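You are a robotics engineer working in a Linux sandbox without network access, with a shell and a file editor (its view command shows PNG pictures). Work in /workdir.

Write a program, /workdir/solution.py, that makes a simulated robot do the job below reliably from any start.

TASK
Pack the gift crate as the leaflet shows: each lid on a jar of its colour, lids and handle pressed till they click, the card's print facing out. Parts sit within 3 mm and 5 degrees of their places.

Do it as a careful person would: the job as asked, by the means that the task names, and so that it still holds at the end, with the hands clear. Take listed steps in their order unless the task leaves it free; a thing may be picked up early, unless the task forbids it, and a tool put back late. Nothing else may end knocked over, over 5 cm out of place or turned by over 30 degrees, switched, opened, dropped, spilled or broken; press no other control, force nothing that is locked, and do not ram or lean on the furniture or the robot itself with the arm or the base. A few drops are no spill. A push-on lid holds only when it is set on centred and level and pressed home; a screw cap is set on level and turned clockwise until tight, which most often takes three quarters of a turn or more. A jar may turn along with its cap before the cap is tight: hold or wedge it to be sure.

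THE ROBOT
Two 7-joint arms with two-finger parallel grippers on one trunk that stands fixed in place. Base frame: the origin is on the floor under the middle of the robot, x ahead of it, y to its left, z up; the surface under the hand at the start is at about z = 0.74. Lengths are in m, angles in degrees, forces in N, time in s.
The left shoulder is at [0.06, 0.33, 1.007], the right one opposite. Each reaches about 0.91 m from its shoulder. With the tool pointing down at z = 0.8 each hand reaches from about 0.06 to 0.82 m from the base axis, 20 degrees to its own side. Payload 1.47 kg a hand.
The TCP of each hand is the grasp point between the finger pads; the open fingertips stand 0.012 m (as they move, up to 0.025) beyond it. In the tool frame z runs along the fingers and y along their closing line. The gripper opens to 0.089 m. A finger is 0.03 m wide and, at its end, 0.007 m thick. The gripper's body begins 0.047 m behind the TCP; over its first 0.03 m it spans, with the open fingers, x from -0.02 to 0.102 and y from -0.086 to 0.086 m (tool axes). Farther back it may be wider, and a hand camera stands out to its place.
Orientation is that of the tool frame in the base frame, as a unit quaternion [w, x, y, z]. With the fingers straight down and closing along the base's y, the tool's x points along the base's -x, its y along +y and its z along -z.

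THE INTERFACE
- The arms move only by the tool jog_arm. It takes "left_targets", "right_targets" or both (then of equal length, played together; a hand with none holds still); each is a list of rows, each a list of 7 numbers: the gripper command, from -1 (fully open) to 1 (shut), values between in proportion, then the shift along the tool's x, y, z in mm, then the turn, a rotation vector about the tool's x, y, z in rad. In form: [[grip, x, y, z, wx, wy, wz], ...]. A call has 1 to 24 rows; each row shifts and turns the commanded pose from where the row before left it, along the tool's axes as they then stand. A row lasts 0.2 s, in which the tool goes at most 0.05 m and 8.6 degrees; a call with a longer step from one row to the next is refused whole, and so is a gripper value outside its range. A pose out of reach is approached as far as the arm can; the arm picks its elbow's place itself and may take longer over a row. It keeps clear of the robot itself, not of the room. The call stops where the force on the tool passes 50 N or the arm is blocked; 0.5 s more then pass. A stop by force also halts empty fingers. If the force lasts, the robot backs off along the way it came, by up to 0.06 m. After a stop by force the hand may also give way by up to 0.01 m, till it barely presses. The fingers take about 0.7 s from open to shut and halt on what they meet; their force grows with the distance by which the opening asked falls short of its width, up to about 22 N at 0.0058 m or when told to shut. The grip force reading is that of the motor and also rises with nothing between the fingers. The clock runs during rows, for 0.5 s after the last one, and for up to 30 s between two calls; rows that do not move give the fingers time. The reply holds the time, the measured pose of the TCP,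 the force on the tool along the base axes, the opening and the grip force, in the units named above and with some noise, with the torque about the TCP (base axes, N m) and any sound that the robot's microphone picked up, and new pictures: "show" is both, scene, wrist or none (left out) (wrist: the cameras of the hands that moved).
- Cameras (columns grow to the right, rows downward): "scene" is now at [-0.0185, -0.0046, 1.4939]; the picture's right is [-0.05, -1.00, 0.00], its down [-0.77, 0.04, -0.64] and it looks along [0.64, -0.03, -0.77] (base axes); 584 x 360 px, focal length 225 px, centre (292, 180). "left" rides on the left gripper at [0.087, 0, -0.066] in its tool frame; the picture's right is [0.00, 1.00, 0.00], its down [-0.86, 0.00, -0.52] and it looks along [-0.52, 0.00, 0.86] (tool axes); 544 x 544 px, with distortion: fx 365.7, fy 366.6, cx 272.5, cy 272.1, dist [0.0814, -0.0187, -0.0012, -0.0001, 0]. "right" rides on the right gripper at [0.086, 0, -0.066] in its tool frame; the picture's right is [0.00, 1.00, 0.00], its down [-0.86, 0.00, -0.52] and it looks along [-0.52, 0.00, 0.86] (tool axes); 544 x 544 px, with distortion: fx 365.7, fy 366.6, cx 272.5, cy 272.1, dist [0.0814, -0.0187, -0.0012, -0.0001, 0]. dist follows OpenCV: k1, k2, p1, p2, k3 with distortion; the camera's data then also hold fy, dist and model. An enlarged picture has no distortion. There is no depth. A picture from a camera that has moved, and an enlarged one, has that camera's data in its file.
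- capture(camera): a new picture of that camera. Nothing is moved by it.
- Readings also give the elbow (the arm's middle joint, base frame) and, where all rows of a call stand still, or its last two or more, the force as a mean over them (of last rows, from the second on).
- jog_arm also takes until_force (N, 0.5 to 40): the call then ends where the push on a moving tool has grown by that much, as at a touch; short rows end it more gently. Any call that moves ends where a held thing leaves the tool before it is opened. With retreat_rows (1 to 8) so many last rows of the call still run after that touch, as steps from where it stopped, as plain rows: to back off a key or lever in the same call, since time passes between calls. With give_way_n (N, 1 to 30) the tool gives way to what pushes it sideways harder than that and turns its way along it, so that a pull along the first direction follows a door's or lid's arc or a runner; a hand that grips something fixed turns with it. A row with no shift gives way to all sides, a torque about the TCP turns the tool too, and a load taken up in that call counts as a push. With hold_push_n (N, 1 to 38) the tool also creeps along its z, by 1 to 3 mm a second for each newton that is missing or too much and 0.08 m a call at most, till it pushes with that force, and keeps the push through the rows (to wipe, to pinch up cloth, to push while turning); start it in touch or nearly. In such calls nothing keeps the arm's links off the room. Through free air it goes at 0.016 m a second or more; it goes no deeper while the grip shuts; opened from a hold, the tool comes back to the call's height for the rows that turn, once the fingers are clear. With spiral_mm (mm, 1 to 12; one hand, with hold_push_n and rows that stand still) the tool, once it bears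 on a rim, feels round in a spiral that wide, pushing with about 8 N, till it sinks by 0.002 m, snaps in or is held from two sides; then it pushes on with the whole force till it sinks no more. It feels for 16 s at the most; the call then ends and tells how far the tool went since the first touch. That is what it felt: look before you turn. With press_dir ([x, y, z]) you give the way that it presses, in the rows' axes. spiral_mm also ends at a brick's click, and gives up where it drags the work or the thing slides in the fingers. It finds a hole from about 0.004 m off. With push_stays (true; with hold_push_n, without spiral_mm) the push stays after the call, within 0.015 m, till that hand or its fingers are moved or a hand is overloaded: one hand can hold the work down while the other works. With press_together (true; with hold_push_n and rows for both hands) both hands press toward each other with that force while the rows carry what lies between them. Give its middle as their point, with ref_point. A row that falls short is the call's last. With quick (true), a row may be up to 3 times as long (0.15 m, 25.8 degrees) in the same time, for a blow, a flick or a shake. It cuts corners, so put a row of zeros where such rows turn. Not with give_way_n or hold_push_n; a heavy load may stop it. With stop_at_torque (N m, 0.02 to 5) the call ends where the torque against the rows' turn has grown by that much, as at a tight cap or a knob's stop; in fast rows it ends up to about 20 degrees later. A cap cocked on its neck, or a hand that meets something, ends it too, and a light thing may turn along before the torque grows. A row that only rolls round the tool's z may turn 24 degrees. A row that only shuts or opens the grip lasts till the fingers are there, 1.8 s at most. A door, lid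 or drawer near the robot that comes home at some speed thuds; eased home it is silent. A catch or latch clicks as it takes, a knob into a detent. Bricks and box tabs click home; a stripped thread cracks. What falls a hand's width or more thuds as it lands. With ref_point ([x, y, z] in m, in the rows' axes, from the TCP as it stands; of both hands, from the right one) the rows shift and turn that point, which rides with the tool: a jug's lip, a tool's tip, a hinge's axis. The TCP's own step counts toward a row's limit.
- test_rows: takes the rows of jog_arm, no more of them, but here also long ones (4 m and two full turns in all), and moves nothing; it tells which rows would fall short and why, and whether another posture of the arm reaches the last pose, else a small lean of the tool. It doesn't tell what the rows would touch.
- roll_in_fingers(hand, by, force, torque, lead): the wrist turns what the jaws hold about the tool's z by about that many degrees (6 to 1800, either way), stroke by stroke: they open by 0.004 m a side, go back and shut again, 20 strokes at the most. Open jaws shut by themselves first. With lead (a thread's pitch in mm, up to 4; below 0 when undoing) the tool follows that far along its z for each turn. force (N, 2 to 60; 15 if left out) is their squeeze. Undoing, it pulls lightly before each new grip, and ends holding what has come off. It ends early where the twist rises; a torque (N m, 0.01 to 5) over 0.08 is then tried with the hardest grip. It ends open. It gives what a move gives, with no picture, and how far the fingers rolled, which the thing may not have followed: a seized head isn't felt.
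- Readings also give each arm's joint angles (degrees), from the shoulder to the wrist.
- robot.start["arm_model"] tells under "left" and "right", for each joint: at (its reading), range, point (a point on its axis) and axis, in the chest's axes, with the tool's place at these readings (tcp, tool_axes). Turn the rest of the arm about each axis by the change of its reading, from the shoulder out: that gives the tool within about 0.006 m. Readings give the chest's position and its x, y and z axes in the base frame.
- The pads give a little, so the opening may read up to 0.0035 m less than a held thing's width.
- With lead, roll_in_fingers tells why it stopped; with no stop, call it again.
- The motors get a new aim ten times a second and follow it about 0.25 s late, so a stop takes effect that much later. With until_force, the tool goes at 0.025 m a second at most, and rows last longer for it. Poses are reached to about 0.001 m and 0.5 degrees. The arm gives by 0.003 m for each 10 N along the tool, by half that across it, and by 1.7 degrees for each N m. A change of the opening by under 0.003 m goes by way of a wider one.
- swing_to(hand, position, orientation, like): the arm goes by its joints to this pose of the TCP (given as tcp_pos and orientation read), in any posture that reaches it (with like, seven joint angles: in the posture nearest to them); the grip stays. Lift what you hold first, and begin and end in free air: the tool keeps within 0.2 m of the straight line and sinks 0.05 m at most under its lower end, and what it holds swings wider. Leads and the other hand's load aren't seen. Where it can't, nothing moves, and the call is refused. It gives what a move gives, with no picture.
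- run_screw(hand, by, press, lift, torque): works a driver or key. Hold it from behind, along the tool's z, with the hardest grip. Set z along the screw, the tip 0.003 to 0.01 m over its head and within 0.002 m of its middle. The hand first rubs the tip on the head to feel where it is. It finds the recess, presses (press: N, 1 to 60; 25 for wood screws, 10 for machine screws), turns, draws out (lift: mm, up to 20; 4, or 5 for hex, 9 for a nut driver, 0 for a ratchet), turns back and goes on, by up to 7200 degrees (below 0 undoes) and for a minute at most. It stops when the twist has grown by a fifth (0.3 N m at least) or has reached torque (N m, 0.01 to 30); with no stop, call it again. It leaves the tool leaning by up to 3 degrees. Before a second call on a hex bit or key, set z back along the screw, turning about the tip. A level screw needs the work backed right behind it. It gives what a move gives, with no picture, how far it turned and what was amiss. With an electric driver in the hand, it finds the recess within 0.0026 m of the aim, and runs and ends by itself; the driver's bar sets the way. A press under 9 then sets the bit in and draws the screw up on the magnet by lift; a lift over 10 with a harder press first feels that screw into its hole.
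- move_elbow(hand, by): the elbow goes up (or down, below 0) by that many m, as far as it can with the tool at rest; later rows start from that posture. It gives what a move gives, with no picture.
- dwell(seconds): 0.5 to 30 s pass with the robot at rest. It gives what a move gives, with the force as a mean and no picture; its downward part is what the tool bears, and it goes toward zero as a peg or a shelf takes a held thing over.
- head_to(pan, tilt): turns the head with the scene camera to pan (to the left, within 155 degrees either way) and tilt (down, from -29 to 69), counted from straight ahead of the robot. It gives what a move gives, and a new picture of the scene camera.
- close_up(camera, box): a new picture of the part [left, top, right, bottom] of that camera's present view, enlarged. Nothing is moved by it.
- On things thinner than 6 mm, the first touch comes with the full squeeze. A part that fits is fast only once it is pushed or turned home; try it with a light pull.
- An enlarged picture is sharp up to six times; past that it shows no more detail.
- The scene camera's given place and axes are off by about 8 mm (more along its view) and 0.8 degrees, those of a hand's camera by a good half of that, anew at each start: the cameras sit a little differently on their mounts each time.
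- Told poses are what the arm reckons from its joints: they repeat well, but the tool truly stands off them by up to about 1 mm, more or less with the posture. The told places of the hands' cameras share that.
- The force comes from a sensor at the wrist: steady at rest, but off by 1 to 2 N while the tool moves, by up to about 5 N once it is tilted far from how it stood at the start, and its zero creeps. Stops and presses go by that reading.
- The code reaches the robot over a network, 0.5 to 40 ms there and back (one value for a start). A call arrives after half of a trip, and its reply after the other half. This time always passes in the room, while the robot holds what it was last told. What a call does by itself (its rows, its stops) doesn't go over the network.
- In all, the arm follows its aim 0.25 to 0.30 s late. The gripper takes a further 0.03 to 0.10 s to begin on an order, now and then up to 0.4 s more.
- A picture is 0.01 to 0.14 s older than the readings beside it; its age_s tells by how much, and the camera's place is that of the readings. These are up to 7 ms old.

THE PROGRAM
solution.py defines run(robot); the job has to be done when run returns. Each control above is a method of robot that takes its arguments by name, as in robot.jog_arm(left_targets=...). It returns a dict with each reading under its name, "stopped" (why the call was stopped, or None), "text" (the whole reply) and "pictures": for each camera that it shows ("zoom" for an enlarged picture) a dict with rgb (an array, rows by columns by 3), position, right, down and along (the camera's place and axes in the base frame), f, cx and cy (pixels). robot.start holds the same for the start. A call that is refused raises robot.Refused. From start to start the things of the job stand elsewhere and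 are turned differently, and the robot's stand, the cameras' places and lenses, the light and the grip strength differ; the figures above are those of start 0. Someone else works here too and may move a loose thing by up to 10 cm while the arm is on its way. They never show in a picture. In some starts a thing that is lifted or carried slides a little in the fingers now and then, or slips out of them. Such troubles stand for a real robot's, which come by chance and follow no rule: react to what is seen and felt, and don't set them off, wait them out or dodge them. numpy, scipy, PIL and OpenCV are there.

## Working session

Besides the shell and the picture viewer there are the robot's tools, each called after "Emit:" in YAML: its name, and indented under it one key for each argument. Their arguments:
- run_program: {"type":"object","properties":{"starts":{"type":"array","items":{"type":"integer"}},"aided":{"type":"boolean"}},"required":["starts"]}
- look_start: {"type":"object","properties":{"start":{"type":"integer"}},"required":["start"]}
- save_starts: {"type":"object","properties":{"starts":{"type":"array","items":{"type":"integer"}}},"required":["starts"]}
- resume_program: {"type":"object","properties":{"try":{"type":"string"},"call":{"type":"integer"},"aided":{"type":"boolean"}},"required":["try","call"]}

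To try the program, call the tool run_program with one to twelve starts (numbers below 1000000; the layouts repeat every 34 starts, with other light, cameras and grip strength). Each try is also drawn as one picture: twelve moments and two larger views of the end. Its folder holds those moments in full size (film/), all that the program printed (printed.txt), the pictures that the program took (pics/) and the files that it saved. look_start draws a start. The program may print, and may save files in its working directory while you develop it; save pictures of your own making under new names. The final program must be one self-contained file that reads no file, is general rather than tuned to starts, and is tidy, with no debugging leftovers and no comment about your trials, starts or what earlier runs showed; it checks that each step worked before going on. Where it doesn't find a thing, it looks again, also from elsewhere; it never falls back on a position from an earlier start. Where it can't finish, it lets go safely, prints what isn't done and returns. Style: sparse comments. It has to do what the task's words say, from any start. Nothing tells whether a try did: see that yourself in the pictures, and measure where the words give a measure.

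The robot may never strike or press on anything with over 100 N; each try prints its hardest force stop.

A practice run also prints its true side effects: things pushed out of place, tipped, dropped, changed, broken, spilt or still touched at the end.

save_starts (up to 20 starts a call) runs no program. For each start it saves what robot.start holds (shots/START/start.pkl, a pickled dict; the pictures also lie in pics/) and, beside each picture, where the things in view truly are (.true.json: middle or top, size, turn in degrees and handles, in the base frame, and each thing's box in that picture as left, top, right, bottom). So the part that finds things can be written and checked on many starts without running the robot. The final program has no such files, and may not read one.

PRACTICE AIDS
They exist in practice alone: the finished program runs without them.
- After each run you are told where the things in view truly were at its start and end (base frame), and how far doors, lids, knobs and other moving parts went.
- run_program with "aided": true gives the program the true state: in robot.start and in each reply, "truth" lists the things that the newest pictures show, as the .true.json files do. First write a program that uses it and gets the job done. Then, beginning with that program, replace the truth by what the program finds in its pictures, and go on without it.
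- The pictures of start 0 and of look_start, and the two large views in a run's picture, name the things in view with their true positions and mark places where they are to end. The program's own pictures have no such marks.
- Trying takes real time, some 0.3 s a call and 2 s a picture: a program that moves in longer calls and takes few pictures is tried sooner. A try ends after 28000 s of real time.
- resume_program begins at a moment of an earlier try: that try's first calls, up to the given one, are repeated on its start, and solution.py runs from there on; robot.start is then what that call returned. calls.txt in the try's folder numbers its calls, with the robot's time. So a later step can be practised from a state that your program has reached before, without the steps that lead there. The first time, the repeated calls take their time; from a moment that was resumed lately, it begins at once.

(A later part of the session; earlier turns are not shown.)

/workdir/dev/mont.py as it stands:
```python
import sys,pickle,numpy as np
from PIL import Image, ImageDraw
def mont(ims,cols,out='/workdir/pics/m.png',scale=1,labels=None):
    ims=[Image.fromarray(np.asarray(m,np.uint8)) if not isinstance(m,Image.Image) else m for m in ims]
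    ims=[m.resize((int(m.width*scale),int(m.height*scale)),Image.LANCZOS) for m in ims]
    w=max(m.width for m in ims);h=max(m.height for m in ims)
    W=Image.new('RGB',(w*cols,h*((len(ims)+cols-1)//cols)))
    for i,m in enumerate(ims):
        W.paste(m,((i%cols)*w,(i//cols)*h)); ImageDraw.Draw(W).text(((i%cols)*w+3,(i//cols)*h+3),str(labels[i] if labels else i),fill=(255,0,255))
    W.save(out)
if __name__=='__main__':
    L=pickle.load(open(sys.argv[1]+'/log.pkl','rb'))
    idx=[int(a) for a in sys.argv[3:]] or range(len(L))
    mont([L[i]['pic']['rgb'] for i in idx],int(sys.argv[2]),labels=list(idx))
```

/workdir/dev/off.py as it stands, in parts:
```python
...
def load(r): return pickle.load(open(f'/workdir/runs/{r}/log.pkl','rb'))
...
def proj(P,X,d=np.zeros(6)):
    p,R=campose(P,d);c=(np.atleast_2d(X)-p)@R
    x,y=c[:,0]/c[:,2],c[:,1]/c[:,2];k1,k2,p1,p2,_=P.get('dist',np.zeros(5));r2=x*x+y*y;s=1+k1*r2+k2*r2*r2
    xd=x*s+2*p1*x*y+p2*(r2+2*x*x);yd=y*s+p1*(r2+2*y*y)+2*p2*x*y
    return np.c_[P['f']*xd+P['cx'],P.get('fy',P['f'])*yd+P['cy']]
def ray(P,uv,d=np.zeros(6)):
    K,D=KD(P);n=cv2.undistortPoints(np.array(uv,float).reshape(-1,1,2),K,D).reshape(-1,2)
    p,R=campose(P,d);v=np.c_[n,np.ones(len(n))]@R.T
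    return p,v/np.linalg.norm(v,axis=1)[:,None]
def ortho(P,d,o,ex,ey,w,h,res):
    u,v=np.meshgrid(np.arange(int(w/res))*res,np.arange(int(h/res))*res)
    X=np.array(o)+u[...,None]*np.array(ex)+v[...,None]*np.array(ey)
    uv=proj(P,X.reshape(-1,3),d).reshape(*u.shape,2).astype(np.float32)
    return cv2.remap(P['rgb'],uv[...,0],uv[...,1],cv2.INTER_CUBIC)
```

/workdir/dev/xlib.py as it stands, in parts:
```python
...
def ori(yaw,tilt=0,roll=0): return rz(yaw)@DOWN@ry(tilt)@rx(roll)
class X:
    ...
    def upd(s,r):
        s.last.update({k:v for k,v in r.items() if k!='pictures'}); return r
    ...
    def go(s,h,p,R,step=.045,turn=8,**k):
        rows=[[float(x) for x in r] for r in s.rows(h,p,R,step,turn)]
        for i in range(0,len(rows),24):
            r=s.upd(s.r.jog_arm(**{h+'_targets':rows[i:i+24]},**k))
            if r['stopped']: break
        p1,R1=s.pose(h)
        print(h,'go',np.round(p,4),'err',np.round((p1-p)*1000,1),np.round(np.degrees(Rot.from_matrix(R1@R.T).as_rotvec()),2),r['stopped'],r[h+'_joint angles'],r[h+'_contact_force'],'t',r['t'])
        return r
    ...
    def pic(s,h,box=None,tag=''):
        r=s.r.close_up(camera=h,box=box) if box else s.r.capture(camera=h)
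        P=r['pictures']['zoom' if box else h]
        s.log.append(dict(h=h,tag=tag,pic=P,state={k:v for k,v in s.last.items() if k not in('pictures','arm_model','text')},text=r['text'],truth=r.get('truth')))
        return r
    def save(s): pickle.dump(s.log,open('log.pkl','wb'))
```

```bash
cd /workdir/dev; cat > p0_head.py <<'EOF'
"""Packs the gift crate in the leaflet's order: dividers, jars, lids, handle, card."""
import itertools
from dataclasses import dataclass, field

import cv2
import numpy as np
from scipy.optimize import least_squares
from scipy.spatial.transform import Rotation


# ---------------------------------------------------------------- rigid motions

def frame(position=(0, 0, 0), rotation=None):
    T = np.eye(4)
    T[:3, 3] = position
    if rotation is not None:
        T[:3, :3] = rotation
    return T


def shift(x=0.0, y=0.0, z=0.0):
    return frame((x, y, z))


def turn(axis, degrees):
    c, s = np.cos(np.radians(degrees)), np.sin(np.radians(degrees))
    i, j = {"x": (1, 2), "y": (2, 0), "z": (0, 1)}[axis]
    T = np.eye(4)
    T[i, i], T[i, j], T[j, i], T[j, j] = c, -s, s, c
    return T


def twist(six):
    return frame(six[:3], cv2.Rodrigues(np.array(six[3:6], float))[0])


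def inverse(T):
    return frame(-T[:3, :3].T @ T[:3, 3], T[:3, :3].T)


def apply(T, points):
    return np.asarray(points, float) @ T[:3, :3].T + T[:3, 3]


def rotvec(R):
    return Rotation.from_matrix(R[:3, :3]).as_rotvec()


def heading(T):
    return np.degrees(np.arctan2(T[1, 0], T[0, 0]))


def wrap(degrees):
    return (degrees + 180) % 360 - 180


def unit(v):
    return v / np.maximum(np.linalg.norm(v, axis=-1, keepdims=True), 1e-12)


def apart(A, B):
    """Distance (m) and angle (degrees) between two poses."""
    return np.linalg.norm(A[:3, 3] - B[:3, 3]), np.degrees(np.linalg.norm(rotvec(A[:3, :3].T @ B[:3, :3])))


def span(half, step):
    n = int(round(half / step))
    return np.arange(-n, n + 1) * step

EOF
cat > cal0.py <<'EOF'
from off import *
from p0_head import *
A=load('004_start11');B=load('005_start11')
views=[('right',A[i]['pic']) for i in (0,1,2,3,4,6,7,8)]+[('left',B[i]['pic']) for i in (4,5,6)]
def model(q):
    x,y,a,L,W,T=q[:6];H=.788
    E=[]
    for l,w in((L,W),(L-T,W-T)):
        for s in(-1,1):
            for t in np.linspace(-.93,.93,40):
                E.append([s*w,t*l,H,0,1,0]);E.append([t*w,s*l,H,1,0,0])
    E=np.array(E);R=Rot.from_euler('z',a).as_matrix()
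    return E[:,:3]@R.T+[x,y,0],E[:,3:]@R.T
def match(P,X,T,d,reach):
    uv=proj(P,X,d);t=proj(P,X+1e-4*T,d)-uv;t/=np.linalg.norm(t,axis=1)[:,None];n=t[:,::-1]*[1,-1]
    o=np.arange(-reach-1,reach+1.01,.5);im=cv2.GaussianBlur(P['rgb'].astype(np.float32),(0,0),.7);pr=0
    for k in(-2,-1,0,1,2):
        m=(uv[:,None]+o[None,:,None]*n[:,None]+k*t[:,None]).astype(np.float32)
        pr=pr+cv2.remap(im,m[...,0],m[...,1],cv2.INTER_CUBIC)/5
    g=np.linalg.norm(pr[:,2:]-pr[:,:-2],axis=2);o=o[1:-1]
    i=np.argmax(g,1).clip(1,len(o)-2);r=np.arange(len(i));a,b,c=g[r,i-1],g[r,i],g[r,i+1]
    off=o[i]+.25*(a-c)/np.minimum(a-2*b+c,-1e-6)
    ok=(b>=a)&(b>=c)&(b>5)&(uv>5).all(1)&(uv<539).all(1)
    return ok,uv+off[:,None]*n,n
def G(P):
    im=cv2.GaussianBlur(P['rgb'].astype(np.float32),(0,0),1.0)
    return np.minimum(np.sqrt((cv2.Sobel(im,-1,1,0)**2+cv2.Sobel(im,-1,0,1)**2).sum(2)),80)
q=np.array([.59,-.06,0,.1,.068,.006]);M=[]
X,T=model(q)
for h,P in views:
    g=G(P);best=[]
    for dz in span(.012,.002):
      for a in span(1,.5):
        Y=apply(shift(.59,-.06,dz)@turn('z',a)@shift(-.59,.06),X[::3])
        S=np.array([[i,j,0] for i in span(.01,.001) for j in span(.01,.001)])
        uv=np.round(proj(P,(Y[None]+S[:,None]).reshape(-1,3))).astype(int).clip(0,543)
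        s=g[uv[:,1],uv[:,0]].reshape(len(S),-1).mean(1);best.append((s.max(),dz,a,*S[s.argmax()][:2]))
    s,dz,a,dx,dy=max(best);T0=shift(.59+dx,-.06+dy,dz)@turn('z',a)@shift(-.59,.06)
    Y=apply(T0,X);d=np.zeros(6)
    for reach in(4,3,2,2):
        ok,uv,n=match(P,Y,T,d,reach)
        d=least_squares(lambda d:np.r_[((proj(P,Y[ok],d)-uv[ok])*n[ok]).sum(1),d*100],d,loss='cauchy',f_scale=.7,x_scale=.001).x
    M.append((ok,uv,n));print(h,np.round([s,dz*1e3,a,dx*1e3,dy*1e3],1),ok.sum())
x=np.r_[q,np.zeros(12)]
for reach in(3,2,2,2):
    def res(x,sep=False):
        X,T=model(x[:6]);r=[((proj(P,X[ok],x[6:12] if h=='left' else x[12:18])-uv[ok])*n[ok]).sum(1) for (h,P),(ok,uv,n) in zip(views,M)]
        return r if sep else np.concatenate(r)
    x=least_squares(res,x,loss='soft_l1',f_scale=.7,x_scale=.001).x
    print(np.round(x[:6]*1000,2),np.round(x[6:9]*1000,2),np.round(np.degrees(x[9:12]),2),np.round(x[12:15]*1000,2),np.round(np.degrees(x[15:18]),2))
    print([(len(r),float(round(np.median(abs(r)),2))) for r in res(x,True)])
    X,T=model(x[:6]);M=[match(P,X,T,x[6:12] if h=='left' else x[12:18],reach) for h,P in views]
pickle.dump({'left':x[6:12],'right':x[12:18]},open('cal11.pkl','wb'))
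EOF
python3 cal0.py
```

```text
right [75.1  6.   0.  -1.   3. ] 316
right [70.8  6.  -0.5  4.   5. ] 280
right [73.8  6.  -0.5  8.   3. ] 289
right [77.3  6.   0.   8.  -3. ] 320
right [71.1  6.   0.   4.  -6. ] 284
right [61.1  8.  -0.5  6.   2. ] 222
right [78.6  8.  -0.5  2.   2. ] 315
right [62.6  6.  -1.  -1.   2. ] 289
left [78.9 -6.   0.5  2.   2. ] 312
left [79.3 -6.   0.5  5.   2. ] 317
left [77.4 -6.   0.5  5.  -2. ] 320
[593.6  -60.01   4.1  100.54  68.71   6.69] [ 1.67  1.28 -7.23] [-0.12 -0.04  0.25] [-1.04  0.24  7.36] [-0.13 -0.24 -0.73]
[(316, 0.24), (280, 0.21), (289, 0.44), (320, 0.43), (284, 0.35), (222, 0.48), (315, 0.46), (289, 0.26), (312, 0.62), (317, 0.21), (320, 0.51)]
[593.58 -60.01   4.31 100.51  68.7    6.71] [ 1.74  1.36 -7.15] [-0.1  -0.05  0.24] [-1.2   0.2   7.44] [-0.15 -0.19 -0.74]
[(298, 0.24), (280, 0.25), (289, 0.44), (320, 0.44), (287, 0.38), (222, 0.48), (314, 0.44), (286, 0.25), (311, 0.59), (320, 0.2), (304, 0.54)]
[593.59 -60.01   4.56 100.53  68.71   6.7 ] [ 1.73  1.26 -7.23] [-0.12 -0.04  0.23] [-1.15  0.19  7.38] [-0.15 -0.2  -0.75]
[(298, 0.23), (281, 0.24), (292, 0.44), (320, 0.43), (286, 0.36), (222, 0.48), (315, 0.42), (278, 0.26), (311, 0.61), (320, 0.2), (298, 0.53)]
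[593.59 -60.01   4.54 100.53  68.71   6.7 ] [ 1.72  1.25 -7.22] [-0.13 -0.04  0.23] [-1.15  0.19  7.39] [-0.15 -0.2  -0.75]
[(298, 0.23), (281, 0.24), (292, 0.45), (320, 0.43), (286, 0.36), (222, 0.48), (315, 0.42), (278, 0.27), (311, 0.61), (320, 0.2), (297, 0.52)]
```

```bash
cd /workdir/dev; cat >> off.py <<'EOF'
def gridded(P,d,o,ex,ey,ur,vr,res,step=.01,gain=1.0):
    ex,ey=np.array(ex,float),np.array(ey,float)
    im=ortho(P,d,np.array(o)+ur[0]*ex+vr[1]*ey,ex,-ey,ur[1]-ur[0],vr[1]-vr[0],res)
    im=np.clip(im*gain,0,255).astype(np.uint8);g=im.copy()
    for u in np.arange(np.ceil(ur[0]/step-1e-6),ur[1]/step)*step:
        x=int(round((u-ur[0])/res));cv2.line(g,(x,0),(x,im.shape[0]),(0,255,255),1);cv2.putText(im,f'{u*1000:.0f}',(x+2,im.shape[0]-4),0,.35,(255,255,255))
    for v in np.arange(np.ceil(vr[0]/step-1e-6),vr[1]/step)*step:
        y=int(round((vr[1]-v)/res));cv2.line(g,(0,y),(im.shape[1],y),(0,255,255),1);cv2.putText(im,f'{v*1000:.0f}',(2,y-2),0,.35,(255,255,255))
    return cv2.addWeighted(im,.72,g,.28,0)
EOF
cat > m1.py <<'EOF'
from off import *
A=load('004_start11');B=load('005_start11');C=pickle.load(open('cal11.pkl','rb'))
def v(L,i): return L[i]['pic'],C[L[i]['h']]
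O=np.array([.5936,-.06,0]);U=np.array([0,-1,0.]);V=np.array([1.,0,0]);Z=np.array([0,0,1.])
ims=[gridded(*v(A,9),O+Z*.787,U,V,(-.045,.045),(-.075,-.045),.00012,.005),
gridded(*v(A,8),O+V*.0625,U,Z,(-.045,.045),(.74,.792),.00012,.005),
gridded(*v(A,8),O-V*.0765,U,Z,(-.045,.045),(.735,.792),.00012,.005),
gridded(*v(A,0),O+Z*.77,U,V,(-.05,.04),(-.085,-.055),.00012,.005),
gridded(*v(A,10),O+Z*.78,U,V,(.08,.125),(-.02,.02),.0001,.005),
gridded(*v(A,3),O+Z*.78,U,V,(.08,.125),(-.02,.02),.0001,.005),]
mont(ims,2)
EOF
python3 m1.py
```

```text
(no output)
```

View /workdir/pics/m.png

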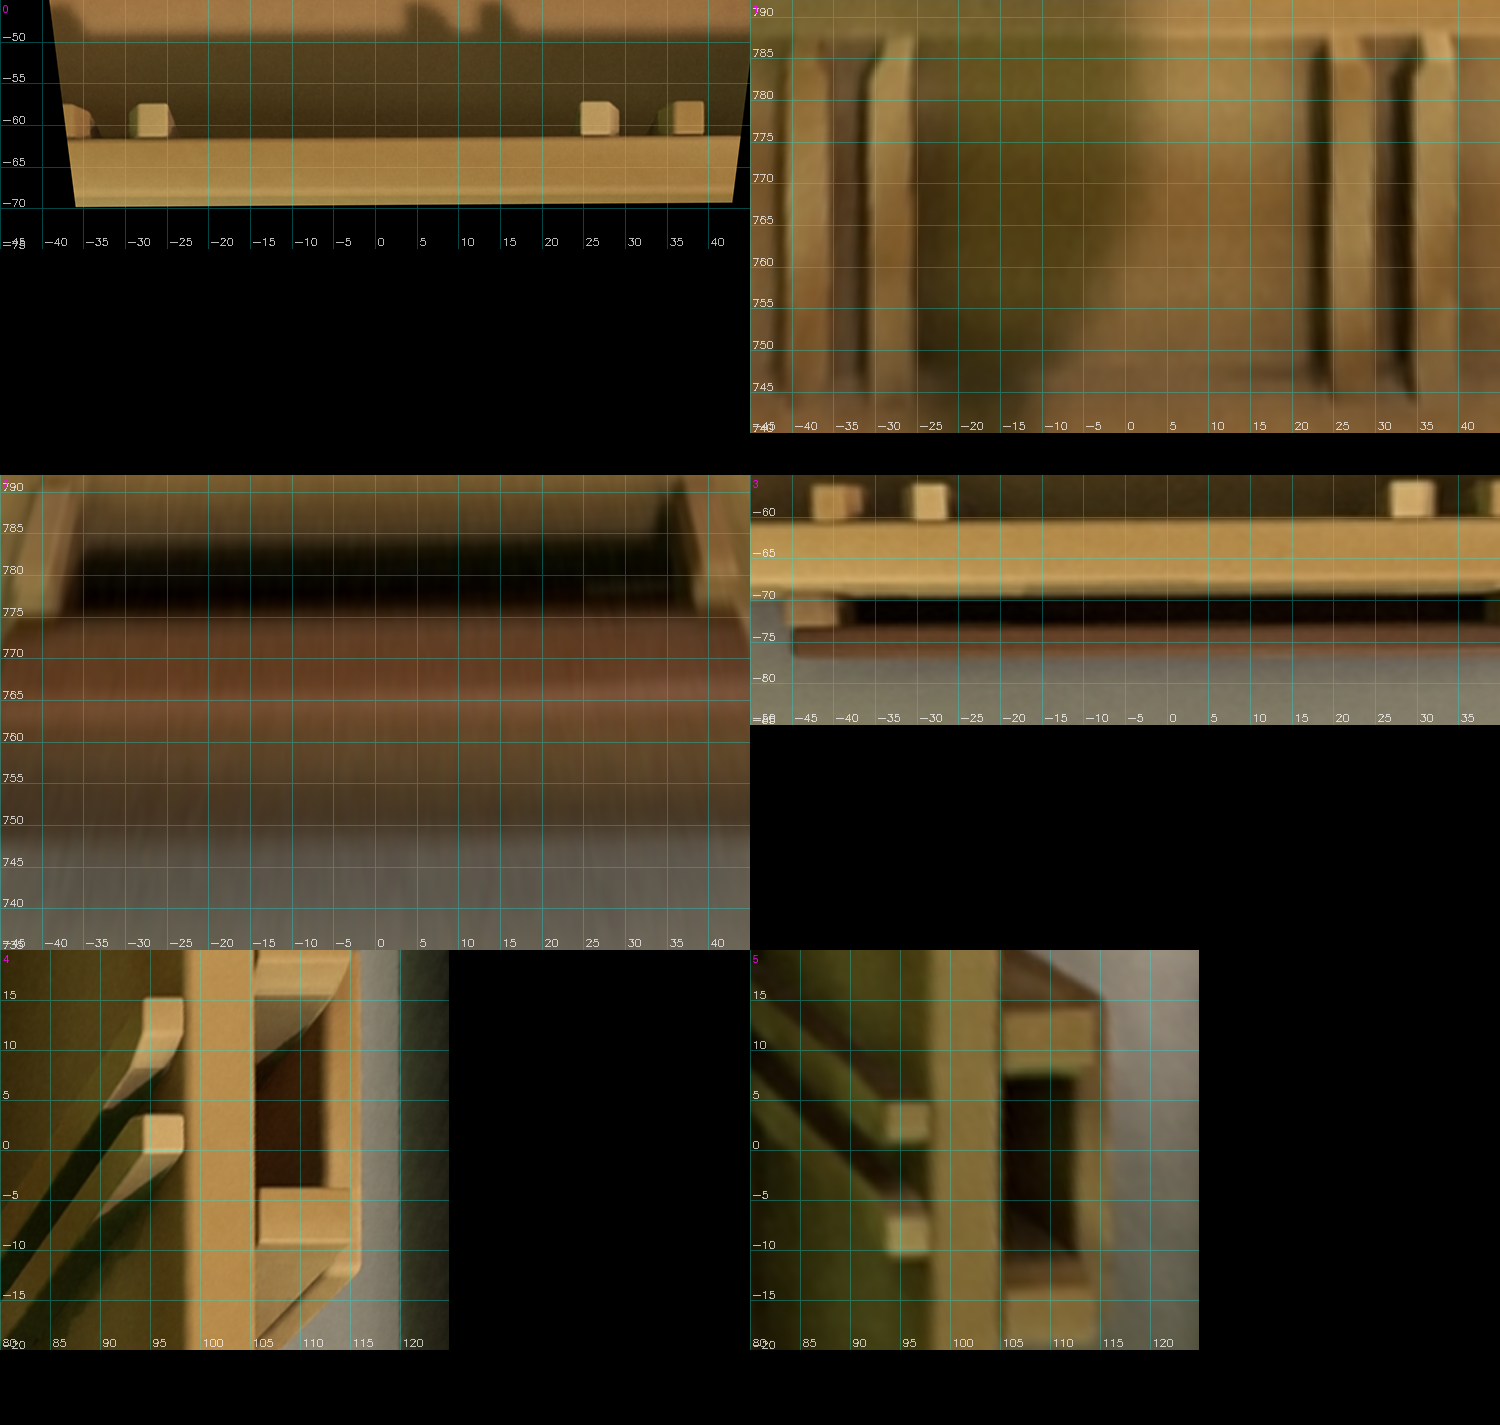

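```bash
cd /workdir/dev; cat >> off.py <<'EOF'
def tri(obs):
    A=np.zeros((3,3));b=np.zeros(3);L=[]
    for (P,d),uv in obs:
        p,v=ray(P,[uv],d);M=np.eye(3)-np.outer(v[0],v[0]);A+=M;b+=M@p;L.append((p,M))
    X=np.linalg.solve(A,b);return np.round(X,4),np.round([np.linalg.norm(M@(X-p))*1e3 for p,M in L],1)
EOF
cat > m2.py <<'EOF'
from off import *
A=load('004_start11');B=load('005_start11');C=pickle.load(open('cal11.pkl','rb'))
def v(L,i): return L[i]['pic'],C[L[i]['h']]
print(tri([(v(B,10),(96,254)),(v(B,12),(166,364))]))
X=np.array([1.,0,0]);Y=np.array([0,1.,0]);Z=np.array([0,0,1.])
p=tri([(v(B,10),(96,254)),(v(B,12),(166,364))])[0]
ims=[gridded(*v(B,i),Z*p[2],X,Y,(.49,.75),(p[1]-.02,p[1]+.04),.00033,.01,1.6) for i in(10,12,13)]
ims+=[gridded(*v(B,10),Y*(p[1]+.017),X,Z,(.49,.75),(.735,.88),.00033,.01,1.6)]
ims+=[gridded(*v(B,1),X*.652,-Y,Z,(-.33,-.11),(.735,.80),.00028,.01,1.6)]
ims+=[gridded(*v(B,1),X*.726,-Y,Z,(-.33,-.11),(.735,.80),.00028,.01,1.6)]
from PIL import Image
W=Image.new('RGB',(1580,900));y=0
for i in(0,1,2):W.paste(Image.fromarray(ims[i]),(0,y));y+=ims[i].shape[0]+2
y=0
for i in(3,4,5):W.paste(Image.fromarray(ims[i]),(790,y));y+=ims[i].shape[0]+2
W.paste(Image.fromarray(gridded(*v(B,9),Y*.198,X,Z,(.315,.395),(.735,.84),.0003,.01,1.2)),(0,550))
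W.paste(Image.fromarray(gridded(*v(B,14),X*.7305,-Y,Z,(.25,.36),(.735,.81),.00024,.01,1.5)),(280,560))
W.save('../pics/m.png')
ims=[gridded(*v(B,i),np.array([.42,.14,1.0]),X,Z,(-.12,.12),(-.04,.13),.00045,.01,1.8) for i in(16,17,18,19,20,21)]
for i in range(16,22):print(B[i]['state']['left_tcp_pos'],B[i]['state']['left_width'])
mont(ims,3,'../pics/m0.png')
EOF
python3 m2.py
```

```text
(array([ 0.5007, -0.4351,  0.8646]), array([0.3, 0.3]))
[0.4204, 0.1402, 0.9993] 0.0888
[0.4205, 0.1401, 0.9993] 0.044
[0.4205, 0.1401, 0.9993] 0.0
[0.4202, 0.1402, 1.001] 0.0
[0.4206, 0.14, 1.0004] 0.0528
[0.4206, 0.14, 1.0004] 0.0888
```

View /workdir/pics/m.png

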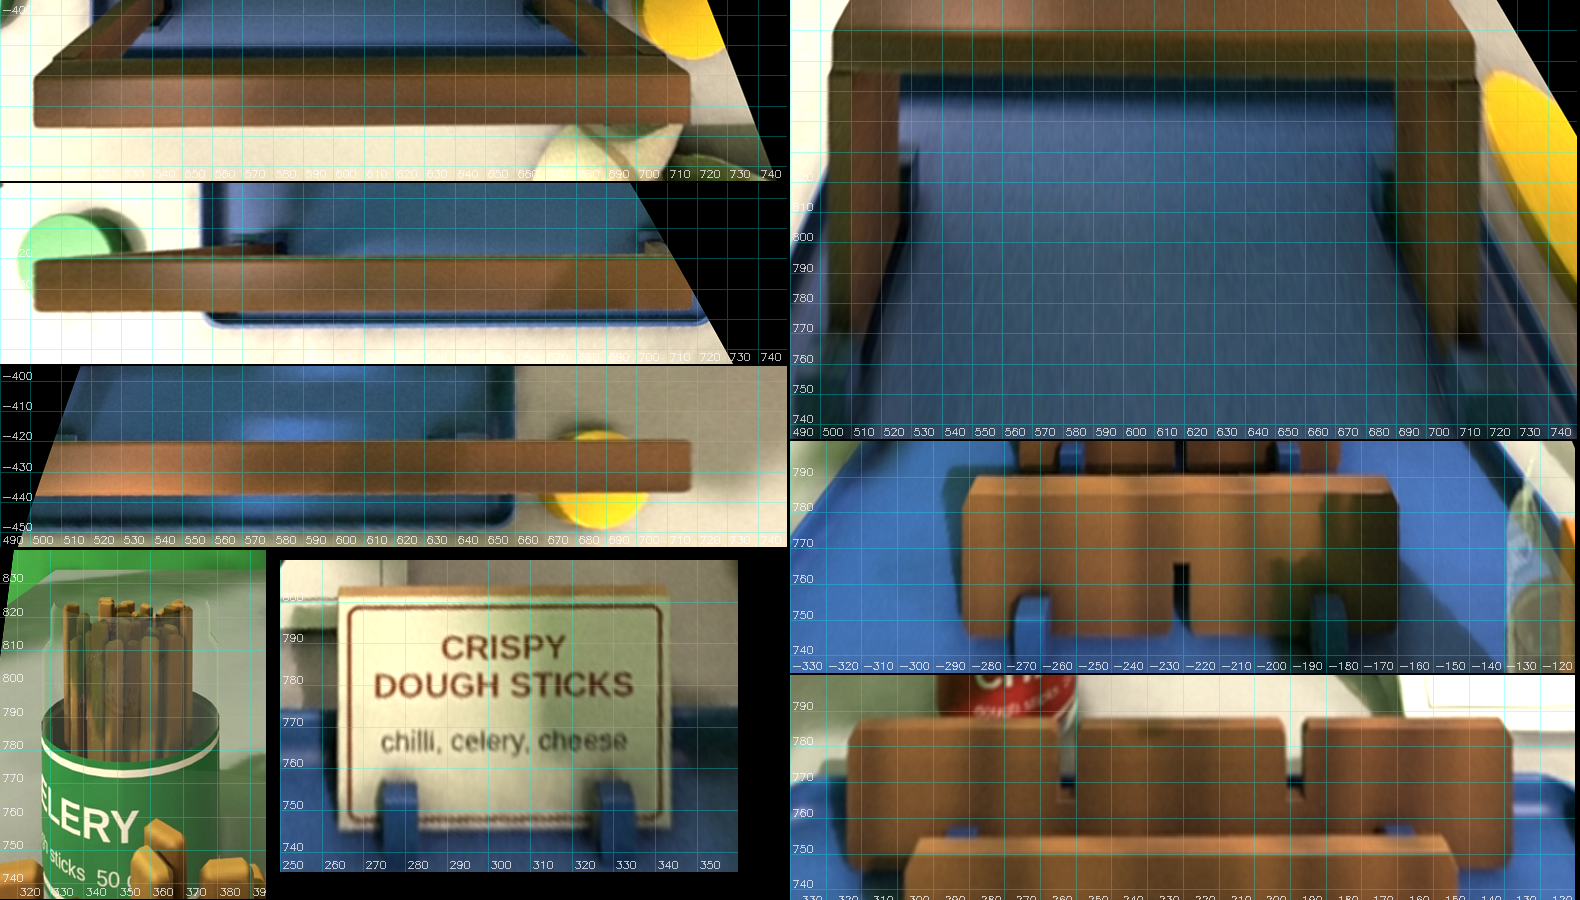

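View /workdir/pics/m0.png

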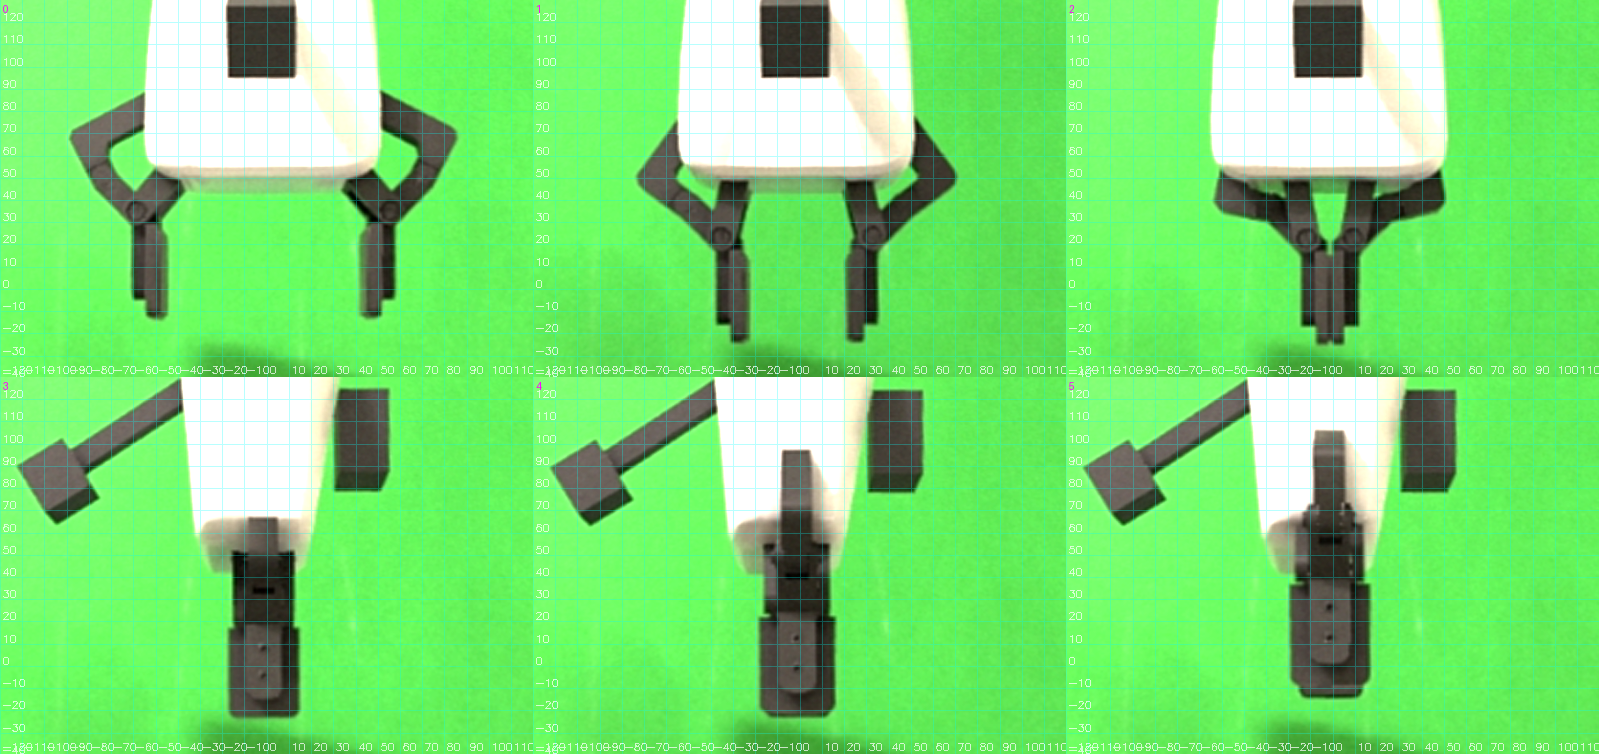

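```bash
cd /workdir
cd dev; cat >> xlib.py <<'EOF'
def swing(x,h,p,R):
    s=1 if h=='right' else -1
    S=np.array([.06,-.33*s,1.007]);d=np.array(p)-.247*R[:,2]-S;u=d-R[:,2]*(d@R[:,2]);u/=np.linalg.norm(u)
    j7=s*np.degrees(np.arctan2(-u@R[:,1],u@R[:,0]))
    like=[s*np.degrees(np.arctan2(d[1],d[0])),20,0,90,0,75,j7]
    q=Rot.from_matrix(R).as_quat()
    r=x.upd(x.r.swing_to(hand=h,position=list(map(float,p)),orientation=[float(q[3]),*map(float,q[:3])],like=list(map(float,like))))
    print(h,'swing',np.round(like),r[h+'_joint angles'],r[h+'_tcp_pos'],r['stopped'],r['t'])
def extra(r):
    return [l for l in r['text'].split('\n') if not l.startswith(('left_','right_','chest','head','t:'))],[k for k in r if not k.startswith(('left_','right_','chest','head'))]
EOF
cat > e3.py <<'EOF'
def run(robot):
    x=X(robot)
    swing(x,'right',[.35,-.5,1.05],ori(-90))
    h='left'
    swing(x,h,[.6,.22,.98],ori(90))
    x.g(h,.55)
    x.go(h,[.728,.22,.83],ori(90))
    for i in range(3):
        r=x.upd(robot.dwell(seconds=.5));print(r[h+'_tcp_pos'],r[h+'_orientation'])
    for i in range(3):
        r=x.go(h,[.728,.22,.83],ori(90))
        r=x.upd(robot.dwell(seconds=.5));print(r[h+'_tcp_pos'],r[h+'_orientation'])
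    x.pic(h,tag='above long')
    x.go(h,[.728,.22,.795],ori(90),step=.01,until_force=4)
    x.g(h,1);x.pic(h,tag='gripped')
    x.go(h,[.728,.22,.83],ori(90),step=.01)
    x.go(h,[.728,.22,.90],ori(90));x.pic(h,tag='lifted')
    x.go(h,[.5936,-.06,.90],ori(90));x.pic(h)
    x.go(h,[.5936,-.06,.845],ori(90));x.go(h,[.5936,-.06,.845],ori(90));x.pic(h)
    for z in (.834,.825,.81,.792):
        r=x.go(h,[.5936,-.06,z],ori(90),step=.004,until_force=6);print(extra(r))
    x.pic(h)
    x.g(h,.6);x.go(h,[.5936,-.06,.87],ori(90));x.pic(h)
    # fingertip reach
    x.go(h,[.44,.1,.90],ori(60))
    for w in(1,.55,0,-.2,-.5,-.75,-1):
        x.g(h,w);x.go(h,[.44,.1,.77],ori(60))
        r=x.go(h,[.44,.1,.745],ori(60),step=.002,until_force=3)
        x.go(h,[.44,.1,.78],ori(60))
    print(extra(r))
    x.go(h,[.44,.1,.93],ori(60))
    x.go(h,[.654,.24,.93],ori(90));x.g(h,.55)
    x.go(h,[.654,.243,.83],ori(90));x.go(h,[.654,.243,.795],ori(90),step=.01,until_force=4);x.g(h,1)
    x.go(h,[.654,.243,.90],ori(90),step=.02);x.pic(h)
    x.go(h,[.5936-.023,-.028,.90],ori(180));x.go(h,[.5936-.023,-.028,.845],ori(180));x.go(h,[.5936-.023,-.028,.845],ori(180));x.pic(h)
    for z in (.834,.825,.81,.792):
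        r=x.go(h,[.5936-.023,-.028,z],ori(180),step=.004,until_force=6)
    x.g(h,.6);x.go(h,[.5936-.023,-.028,.90],ori(180));x.pic(h)
    x.save()
EOF
cat xlib.py e3.py > ../solution.py
```

```text
(no output)
```

Emit:
run_program:
  starts: [11]
  aided: true

```text
start 11: the program ran to its end; ended at 92 s after 81 calls; force stops 0; side effects: none; picture: runs/006_start11/film.png
truly, at the start (base frame, m): gift crate middle [0.59, -0.06, 0.764], turned -90.0 degrees; long divider middle [0.728, 0.22, 0.766], turned -90.0 degrees; short divider middle [0.654, 0.22, 0.766], turned 0.0 degrees; short divider middle [0.691, 0.22, 0.766], turned 0.0 degrees; chilli jar middle [0.605, 0.136, 0.786], turned 26.0 degrees; chilli jar middle [0.793, 0.286, 0.782], turned 39.0 degrees; celery jar middle [0.355, 0.198, 0.782], turned -130.0 degrees; celery jar middle [0.367, 0.082, 0.782], turned -160.0 degrees; cheese jar middle [0.589, 0.314, 0.786], turned 157.0 degrees; cheese jar middle [0.543, 0.225, 0.786], turned 22.0 degrees; gift card middle [0.732, -0.304, 0.774], turned -90.0 degrees; red lid middle [0.514, -0.346, 0.75], turned -90.0 degrees; red lid middle [0.456, 0.001, 0.746], turned 114.0 degrees; green lid middle [0.396, -0.428, 0.746], turned -83.0 degrees; green lid middle [0.664, -0.315, 0.75], turned 6.0 degrees; yellow lid middle [0.714, -0.102, 0.746], turned -172.0 degrees
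truly, at the end (base frame, m): gift crate middle [0.589, -0.06, 0.764], turned -90.0 degrees; long divider middle [0.593, -0.06, 0.767], turned -90.0 degrees; short divider middle [0.593, -0.028, 0.767], turned 90.0 degrees; short divider middle [0.69, 0.22, 0.766], turned 0.0 degrees; chilli jar middle [0.604, 0.136, 0.786], turned 26.0 degrees; chilli jar middle [0.793, 0.286, 0.782], turned 39.0 degrees; celery jar middle [0.355, 0.198, 0.782], turned -130.0 degrees; celery jar middle [0.367, 0.082, 0.782], turned -160.0 degrees; cheese jar middle [0.588, 0.314, 0.786], turned 157.0 degrees; cheese jar middle [0.542, 0.225, 0.786], turned 22.0 degrees; gift card middle [0.732, -0.304, 0.774], turned -90.0 degrees; red lid middle [0.514, -0.346, 0.75], turned -90.0 degrees; red lid middle [0.456, 0.001, 0.746], turned 114.0 degrees; green lid middle [0.396, -0.428, 0.746], turned -83.0 degrees; green lid middle [0.664, -0.315, 0.75], turned 6.0 degrees; yellow lid middle [0.714, -0.102, 0.746], turned -172.0 degrees
 [0.44 0.1  0.78] err [-0.6 -0.1 -0.3] [0.  0.  0.1] None [15.0, 14.8, 15.8, 134.2, -7.6, 31.8, -83.2] [-0.3, -0.2, -0.3] t 68.6
(["left joints allow a turn about the tool's z of: [130.0, -310.0]", "stopped in row 12 (left hand): the force on the tool changed by as much as was asked; the commanded pose now lies on the row's line, as far along as the tool got"], ['stopped', 'text', 't', "left joints allow a turn about the tool's z of", 'stopped in row 12 (left hand)', 'truth', 'pictures'])
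left go [0.44 0.1  0.93] err [-0.1  0.3  0.4] [-0.04 -0.16 -0.25] None [13.0, -2.7, 17.9, 126.1, 1.0, 56.3, -90.0] [-0.2, 0.2, 0.1] t 70.2
left go [0.654 0.24  0.93 ] err [ 0.5  0.9 -0.6] [-0.24  0.08  0.  ] None [3.4, 27.4, 6.4, 86.5, -3.0, 66.4, -79.6] [0.1, -0.4, 0.5] t 71.9
left grip 0.55 0.0196 0.1 [-0.3, -0.1, 0.3] t 73.3
left go [0.654 0.243 0.83 ] err [0.5 0.6 1.4] [-0.16  0.    0.16] None [3.2, 33.5, 6.1, 93.7, -4.1, 53.0, -79.2] [0.0, 0.5, 0.7] t 74.5
left go [0.654 0.243 0.795] err [-0.7  0.4 -1.1] [-0.16  0.    0.  ] None [3.3, 36.7, 6.0, 95.2, -4.6, 48.4, -78.8] [-0.2, 0.1, 0.3] t 76.5
left grip 1 0.004 25.9 [0.3, 0.1, 0.3] t 77.7
left go [0.654 0.243 0.9  ] err [-0.5 -0.3 -0.3] [-0.16  0.    0.  ] None [2.7, 28.5, 7.0, 89.8, -3.7, 61.9, -79.4] [-0.1, 0.0, -0.2] t 79.5
left go [ 0.5706 -0.028   0.9   ] err [-0.6 -0.3  0.7] [ 0.11 -0.11 -0.23] None [35.8, 33.2, -0.9, 82.0, 0.3, 64.7, 34.7] [0.0, -0.2, -0.1] t 82.8
left go [ 0.5706 -0.028   0.845 ] err [1.4 0.4 0.1] [-0.23  0.11  0.34] None [36.9, 36.9, -2.6, 85.5, 2.2, 57.6, 33.9] [0.0, 0.0, 0.3] t 83.8
left go [ 0.5706 -0.028   0.845 ] err [-0.5 -0.8 -1.1] [-0.11  0.23 -0.34] None [36.9, 36.8, -2.5, 85.8, 2.0, 57.5, 33.6] [0.0, -0.1, 0.0] t 84.6
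left go [ 0.5706 -0.028   0.834 ] err [-0.4  1.1  0.5] [ 0.34 -0.23  0.34] None [37.3, 37.3, -2.8, 86.8, 1.6, 55.9, 34.4] [0.0, 0.2, 0.3] t 85.8
left go [ 0.5706 -0.028   0.825 ] err [ 0.6 -0.5  0. ] [ 0.34  0.23 -0.11] None [37.1, 38.6, -2.6, 86.0, 1.8, 55.7, 33.9] [-0.2, 0.8, 0.1] t 86.9
left go [ 0.5706 -0.028   0.81  ] err [-0.2 -0.3 -0.8] [-0.23 -0.34 -0.23] None [37.0, 39.3, -2.4, 87.9, 1.9, 52.4, 33.8] [-0.2, 0.2, 0.2] t 88.3
left go [ 0.5706 -0.028   0.792 ] err [ 0.2 -0.2  2.4] [-0.23  0.34 -0.23] None [36.6, 41.0, -2.2, 87.4, 2.2, 51.7, 33.4] [-0.6, 0.5, 3.0] t 89.9
left grip 0.6 0.018 0.0 [0.0, 0.0, 0.2] t 90.9
left go [ 0.5706 -0.028   0.9   ] err [-0.8 -0.3  1.5] [-0.   -0.23 -0.11] None [36.9, 33.0, -2.3, 82.3, 1.3, 64.6, 34.2] [-0.1, -0.1, -0.2] t 92.2
```

```bash
cd /workdir; head -52 runs/006_start11/printed.txt | grep -v 'go \[0.44 0.1  0.7[78]\]' | sed 's/None//; s/left //' | cut -c1-170; python3 - <<'EOF'
import sys;sys.path.insert(0,'dev')
from off import *
L=load('006_start11')
mont([L[i]['pic']['rgb'] for i in (0,2,4,6,8,9)],3,scale=.9)
EOF
```

```text
right swing [ -30.   20.    0.   90.    0.   75. -120.] [-28.5, -27.7, -1.5, 129.5, -0.7, 78.5, -119.5] [0.3498, -0.5003, 1.0499]  3.2
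swing [ 12.  20.   0.  90.   0.  75. -78.] [7.1, 15.4, 5.1, 95.3, -1.5, 69.6, -77.3] [0.5999, 0.2202, 0.9803]  5.5
grip 0.55 0.0196 0.1 [-0.2, 0.0, 0.1] t 6.9
go [0.728 0.22  0.83 ] err [ 0.7 -0.2  2.2] [ 0.08 -0.08  0.08]  [6.9, 50.3, 4.1, 64.9, -3.6, 64.9, -78.8] [0.0, 0.1, -0.2] t 9.3
[0.7287, 0.2197, 0.8322] [-0.001, 0.708, -0.707, 0.0]
[0.7287, 0.2197, 0.8322] [-0.001, 0.708, -0.707, 0.0]
[0.7287, 0.2197, 0.8322] [-0.001, 0.708, -0.707, 0.0]
go [0.728 0.22  0.83 ] err [-0.2 -0.2 -1.9] [ 0.16 -0.    0.08]  [6.9, 50.3, 4.1, 65.5, -3.6, 64.3, -78.8] [0.1, 0.0, 0.2] t 13.9
[0.728, 0.2198, 0.8286] [-0.001, 0.708, -0.707, 0.0]
go [0.728 0.22  0.83 ] err [-0.1 -0.3 -0.4] [-0.4  -0.08 -0.4 ]  [6.5, 50.1, 4.5, 65.6, -3.4, 64.3, -79.6] [0.1, -0.1, 0.2] t 15.7
[0.728, 0.2198, 0.8294] [-0.003, -0.705, 0.71, -0.003]
go [0.728 0.22  0.83 ] err [ 0.2 -0.2  0.7] [ 0.08 -0.08  0.16]  [6.9, 50.1, 4.1, 65.4, -3.6, 64.5, -78.7] [0.1, 0.0, -0.2] t 17.5
[0.7282, 0.2203, 0.8307] [-0.001, 0.708, -0.706, 0.0]
go [0.728 0.22  0.795] err [ 0.  -0.9  0. ] [ 0.16 -0.    0.16]  [6.9, 52.7, 4.2, 66.9, -3.9, 60.5, -78.6] [-0.2, 0.4, 0.2] t 20.5
grip 1 0.004 25.4 [-0.4, 0.3, 0.2] t 21.5
go [0.728 0.22  0.83 ] err [-0.2 -0.1  1.2] [ 0.08 -0.08  0.16]  [6.7, 50.0, 4.4, 65.6, -3.9, 64.4, -78.7] [-0.2, 0.1, -0.2] t 22.9
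go [0.728 0.22  0.9  ] err [-0.3  1.  -2.2] [ 0.08  0.24 -0.4 ]  [6.6, 47.3, 4.9, 59.2, -3.8, 73.8, -79.4] [-0.3, -0.1, -0.8] t 23.9
go [ 0.5936 -0.06    0.9   ] err [ 0.8 -1.1  1.8] [-0.08 -0.08  0.  ]  [30.3, 42.8, 9.5, 66.6, -6.8, 70.9, -50.4] [-0.1, -0.2, 0.5] t 26.1
go [ 0.5936 -0.06    0.845 ] err [ 0.2  0.6 -0.5] [-0.08 -0.08  0.16]  [29.9, 45.2, 9.4, 72.2, -7.4, 63.1, -50.0] [-0.1, 0.3, -0.1] t 27.2
go [ 0.5936 -0.06    0.845 ] err [-0.2 -0.1  0.3] [-0.08 -0.08  0.16]  [30.0, 45.2, 9.4, 71.9, -7.4, 63.3, -50.0] [-0.4, 0.1, 0.0] t 28.0
go [ 0.5936 -0.06    0.834 ] err [ 0.2  0.4 -0.1] [-0.08 -0.08  0.16]  [30.0, 46.0, 9.3, 72.6, -7.5, 61.9, -49.9] [-0.1, 0.2, 0.0] t 29.2
(["joints allow a turn about the tool's z of: [140.0, -250.0]"], ['stopped', 'text', 't', "left joints allow a turn about the tool's z of", 'truth', 'pictures'])
go [ 0.5936 -0.06    0.825 ] err [-0.5 -0.5  0. ] [ 0.4  0.4 -0.4]  [30.2, 47.3, 9.3, 71.6, -7.8, 62.3, -50.2] [-0.1, 0.0, 0.0] t 30.4
(["joints allow a turn about the tool's z of: [140.0, -250.0]"], ['stopped', 'text', 't', "left joints allow a turn about the tool's z of", 'truth', 'pictures'])
go [ 0.5936 -0.06    0.81  ] err [ 0.1 -0.3 -0.1] [-0.16  0.    0.16]  [30.0, 47.8, 9.2, 73.4, -7.9, 59.3, -49.7] [-0.3, 0.3, 0.1] t 31.8
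(["joints allow a turn about the tool's z of: [140.0, -250.0]"], ['stopped', 'text', 't', "left joints allow a turn about the tool's z of", 'truth', 'pictures'])
go [ 0.5936 -0.06    0.792 ] err [0.6 0.3 4. ] [0.   0.   0.16] stopped in row 5 (left hand): the force on the tool changed by as much as was asked; the commanded pose no
(["joints allow a turn about the tool's z of: [140.0, -250.0]", "stopped in row 5 (left hand): the force on the tool changed by as much as was asked; the commanded pose n
grip 0.6 0.018 0.1 [0.1, 0.1, 0.1] t 34.7
go [ 0.5936 -0.06    0.87  ] err [-0.3  0.   0.5] [-0.24 -0.24 -0.4 ]  [29.7, 43.7, 10.0, 70.5, -7.6, 66.2, -50.4] [0.1, 0.0, 0.1] t 35.9
go [0.44 0.1  0.9 ] err [-0.5  0.2  0.3] [0.2  0.11 0.41]  [15.4, 0.0, 15.8, 128.6, -0.1, 51.6, -88.3] [0.0, 0.5, 0.3] t 37.6
grip 1 0.0 22.8 [0.0, 0.1, 0.4] t 38.6
go [0.44  0.1   0.745] err [-0.5 -0.5 19.4] [-0.1  -0.06 -0.16] stopped in row 5 (left hand): the force on the tool changed by as much as was asked; the commanded pose no
grip 0.55 0.02 0.0 [-0.2, 0.0, 0.1] t 43.1
go [0.44  0.1   0.745] err [ 0.5 -0.6 20.3] [-0.1  -0.06 -0.16] stopped in row 5 (left hand): the force on the tool changed by as much as was asked; the commanded pose no
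grip 0 0.0448 0.0 [0.0, 0.0, 0.2] t 47.5
go [0.44  0.1   0.745] err [ 4.5 -2.2 29.9] [ 0.08 -1.28 -0.1 ] stopped in row 3 (left hand): the force on the tool changed by as much as was asked; the commanded pose no
grip -0.2 0.0528 0.1 [0.0, -0.4, -0.3] t 51.2
go [0.44  0.1   0.745] err [ 3.  -2.6 29.2] [-0.75 -1.23 -0.25] stopped in row 4 (left hand): the force on the tool changed by as much as was asked; the commanded pose no
grip -0.5 0.0668 0.1 [-0.3, 0.0, 0.1] t 54.9
go [0.44  0.1   0.745] err [ 1.  -0.8 27. ] [-0.41 -0.9   0.1 ] stopped in row 4 (left hand): the force on the tool changed by as much as was asked; the commanded pose no
grip -0.75 0.078 0.0 [-0.3, 0.2, 0.3] t 58.9
```

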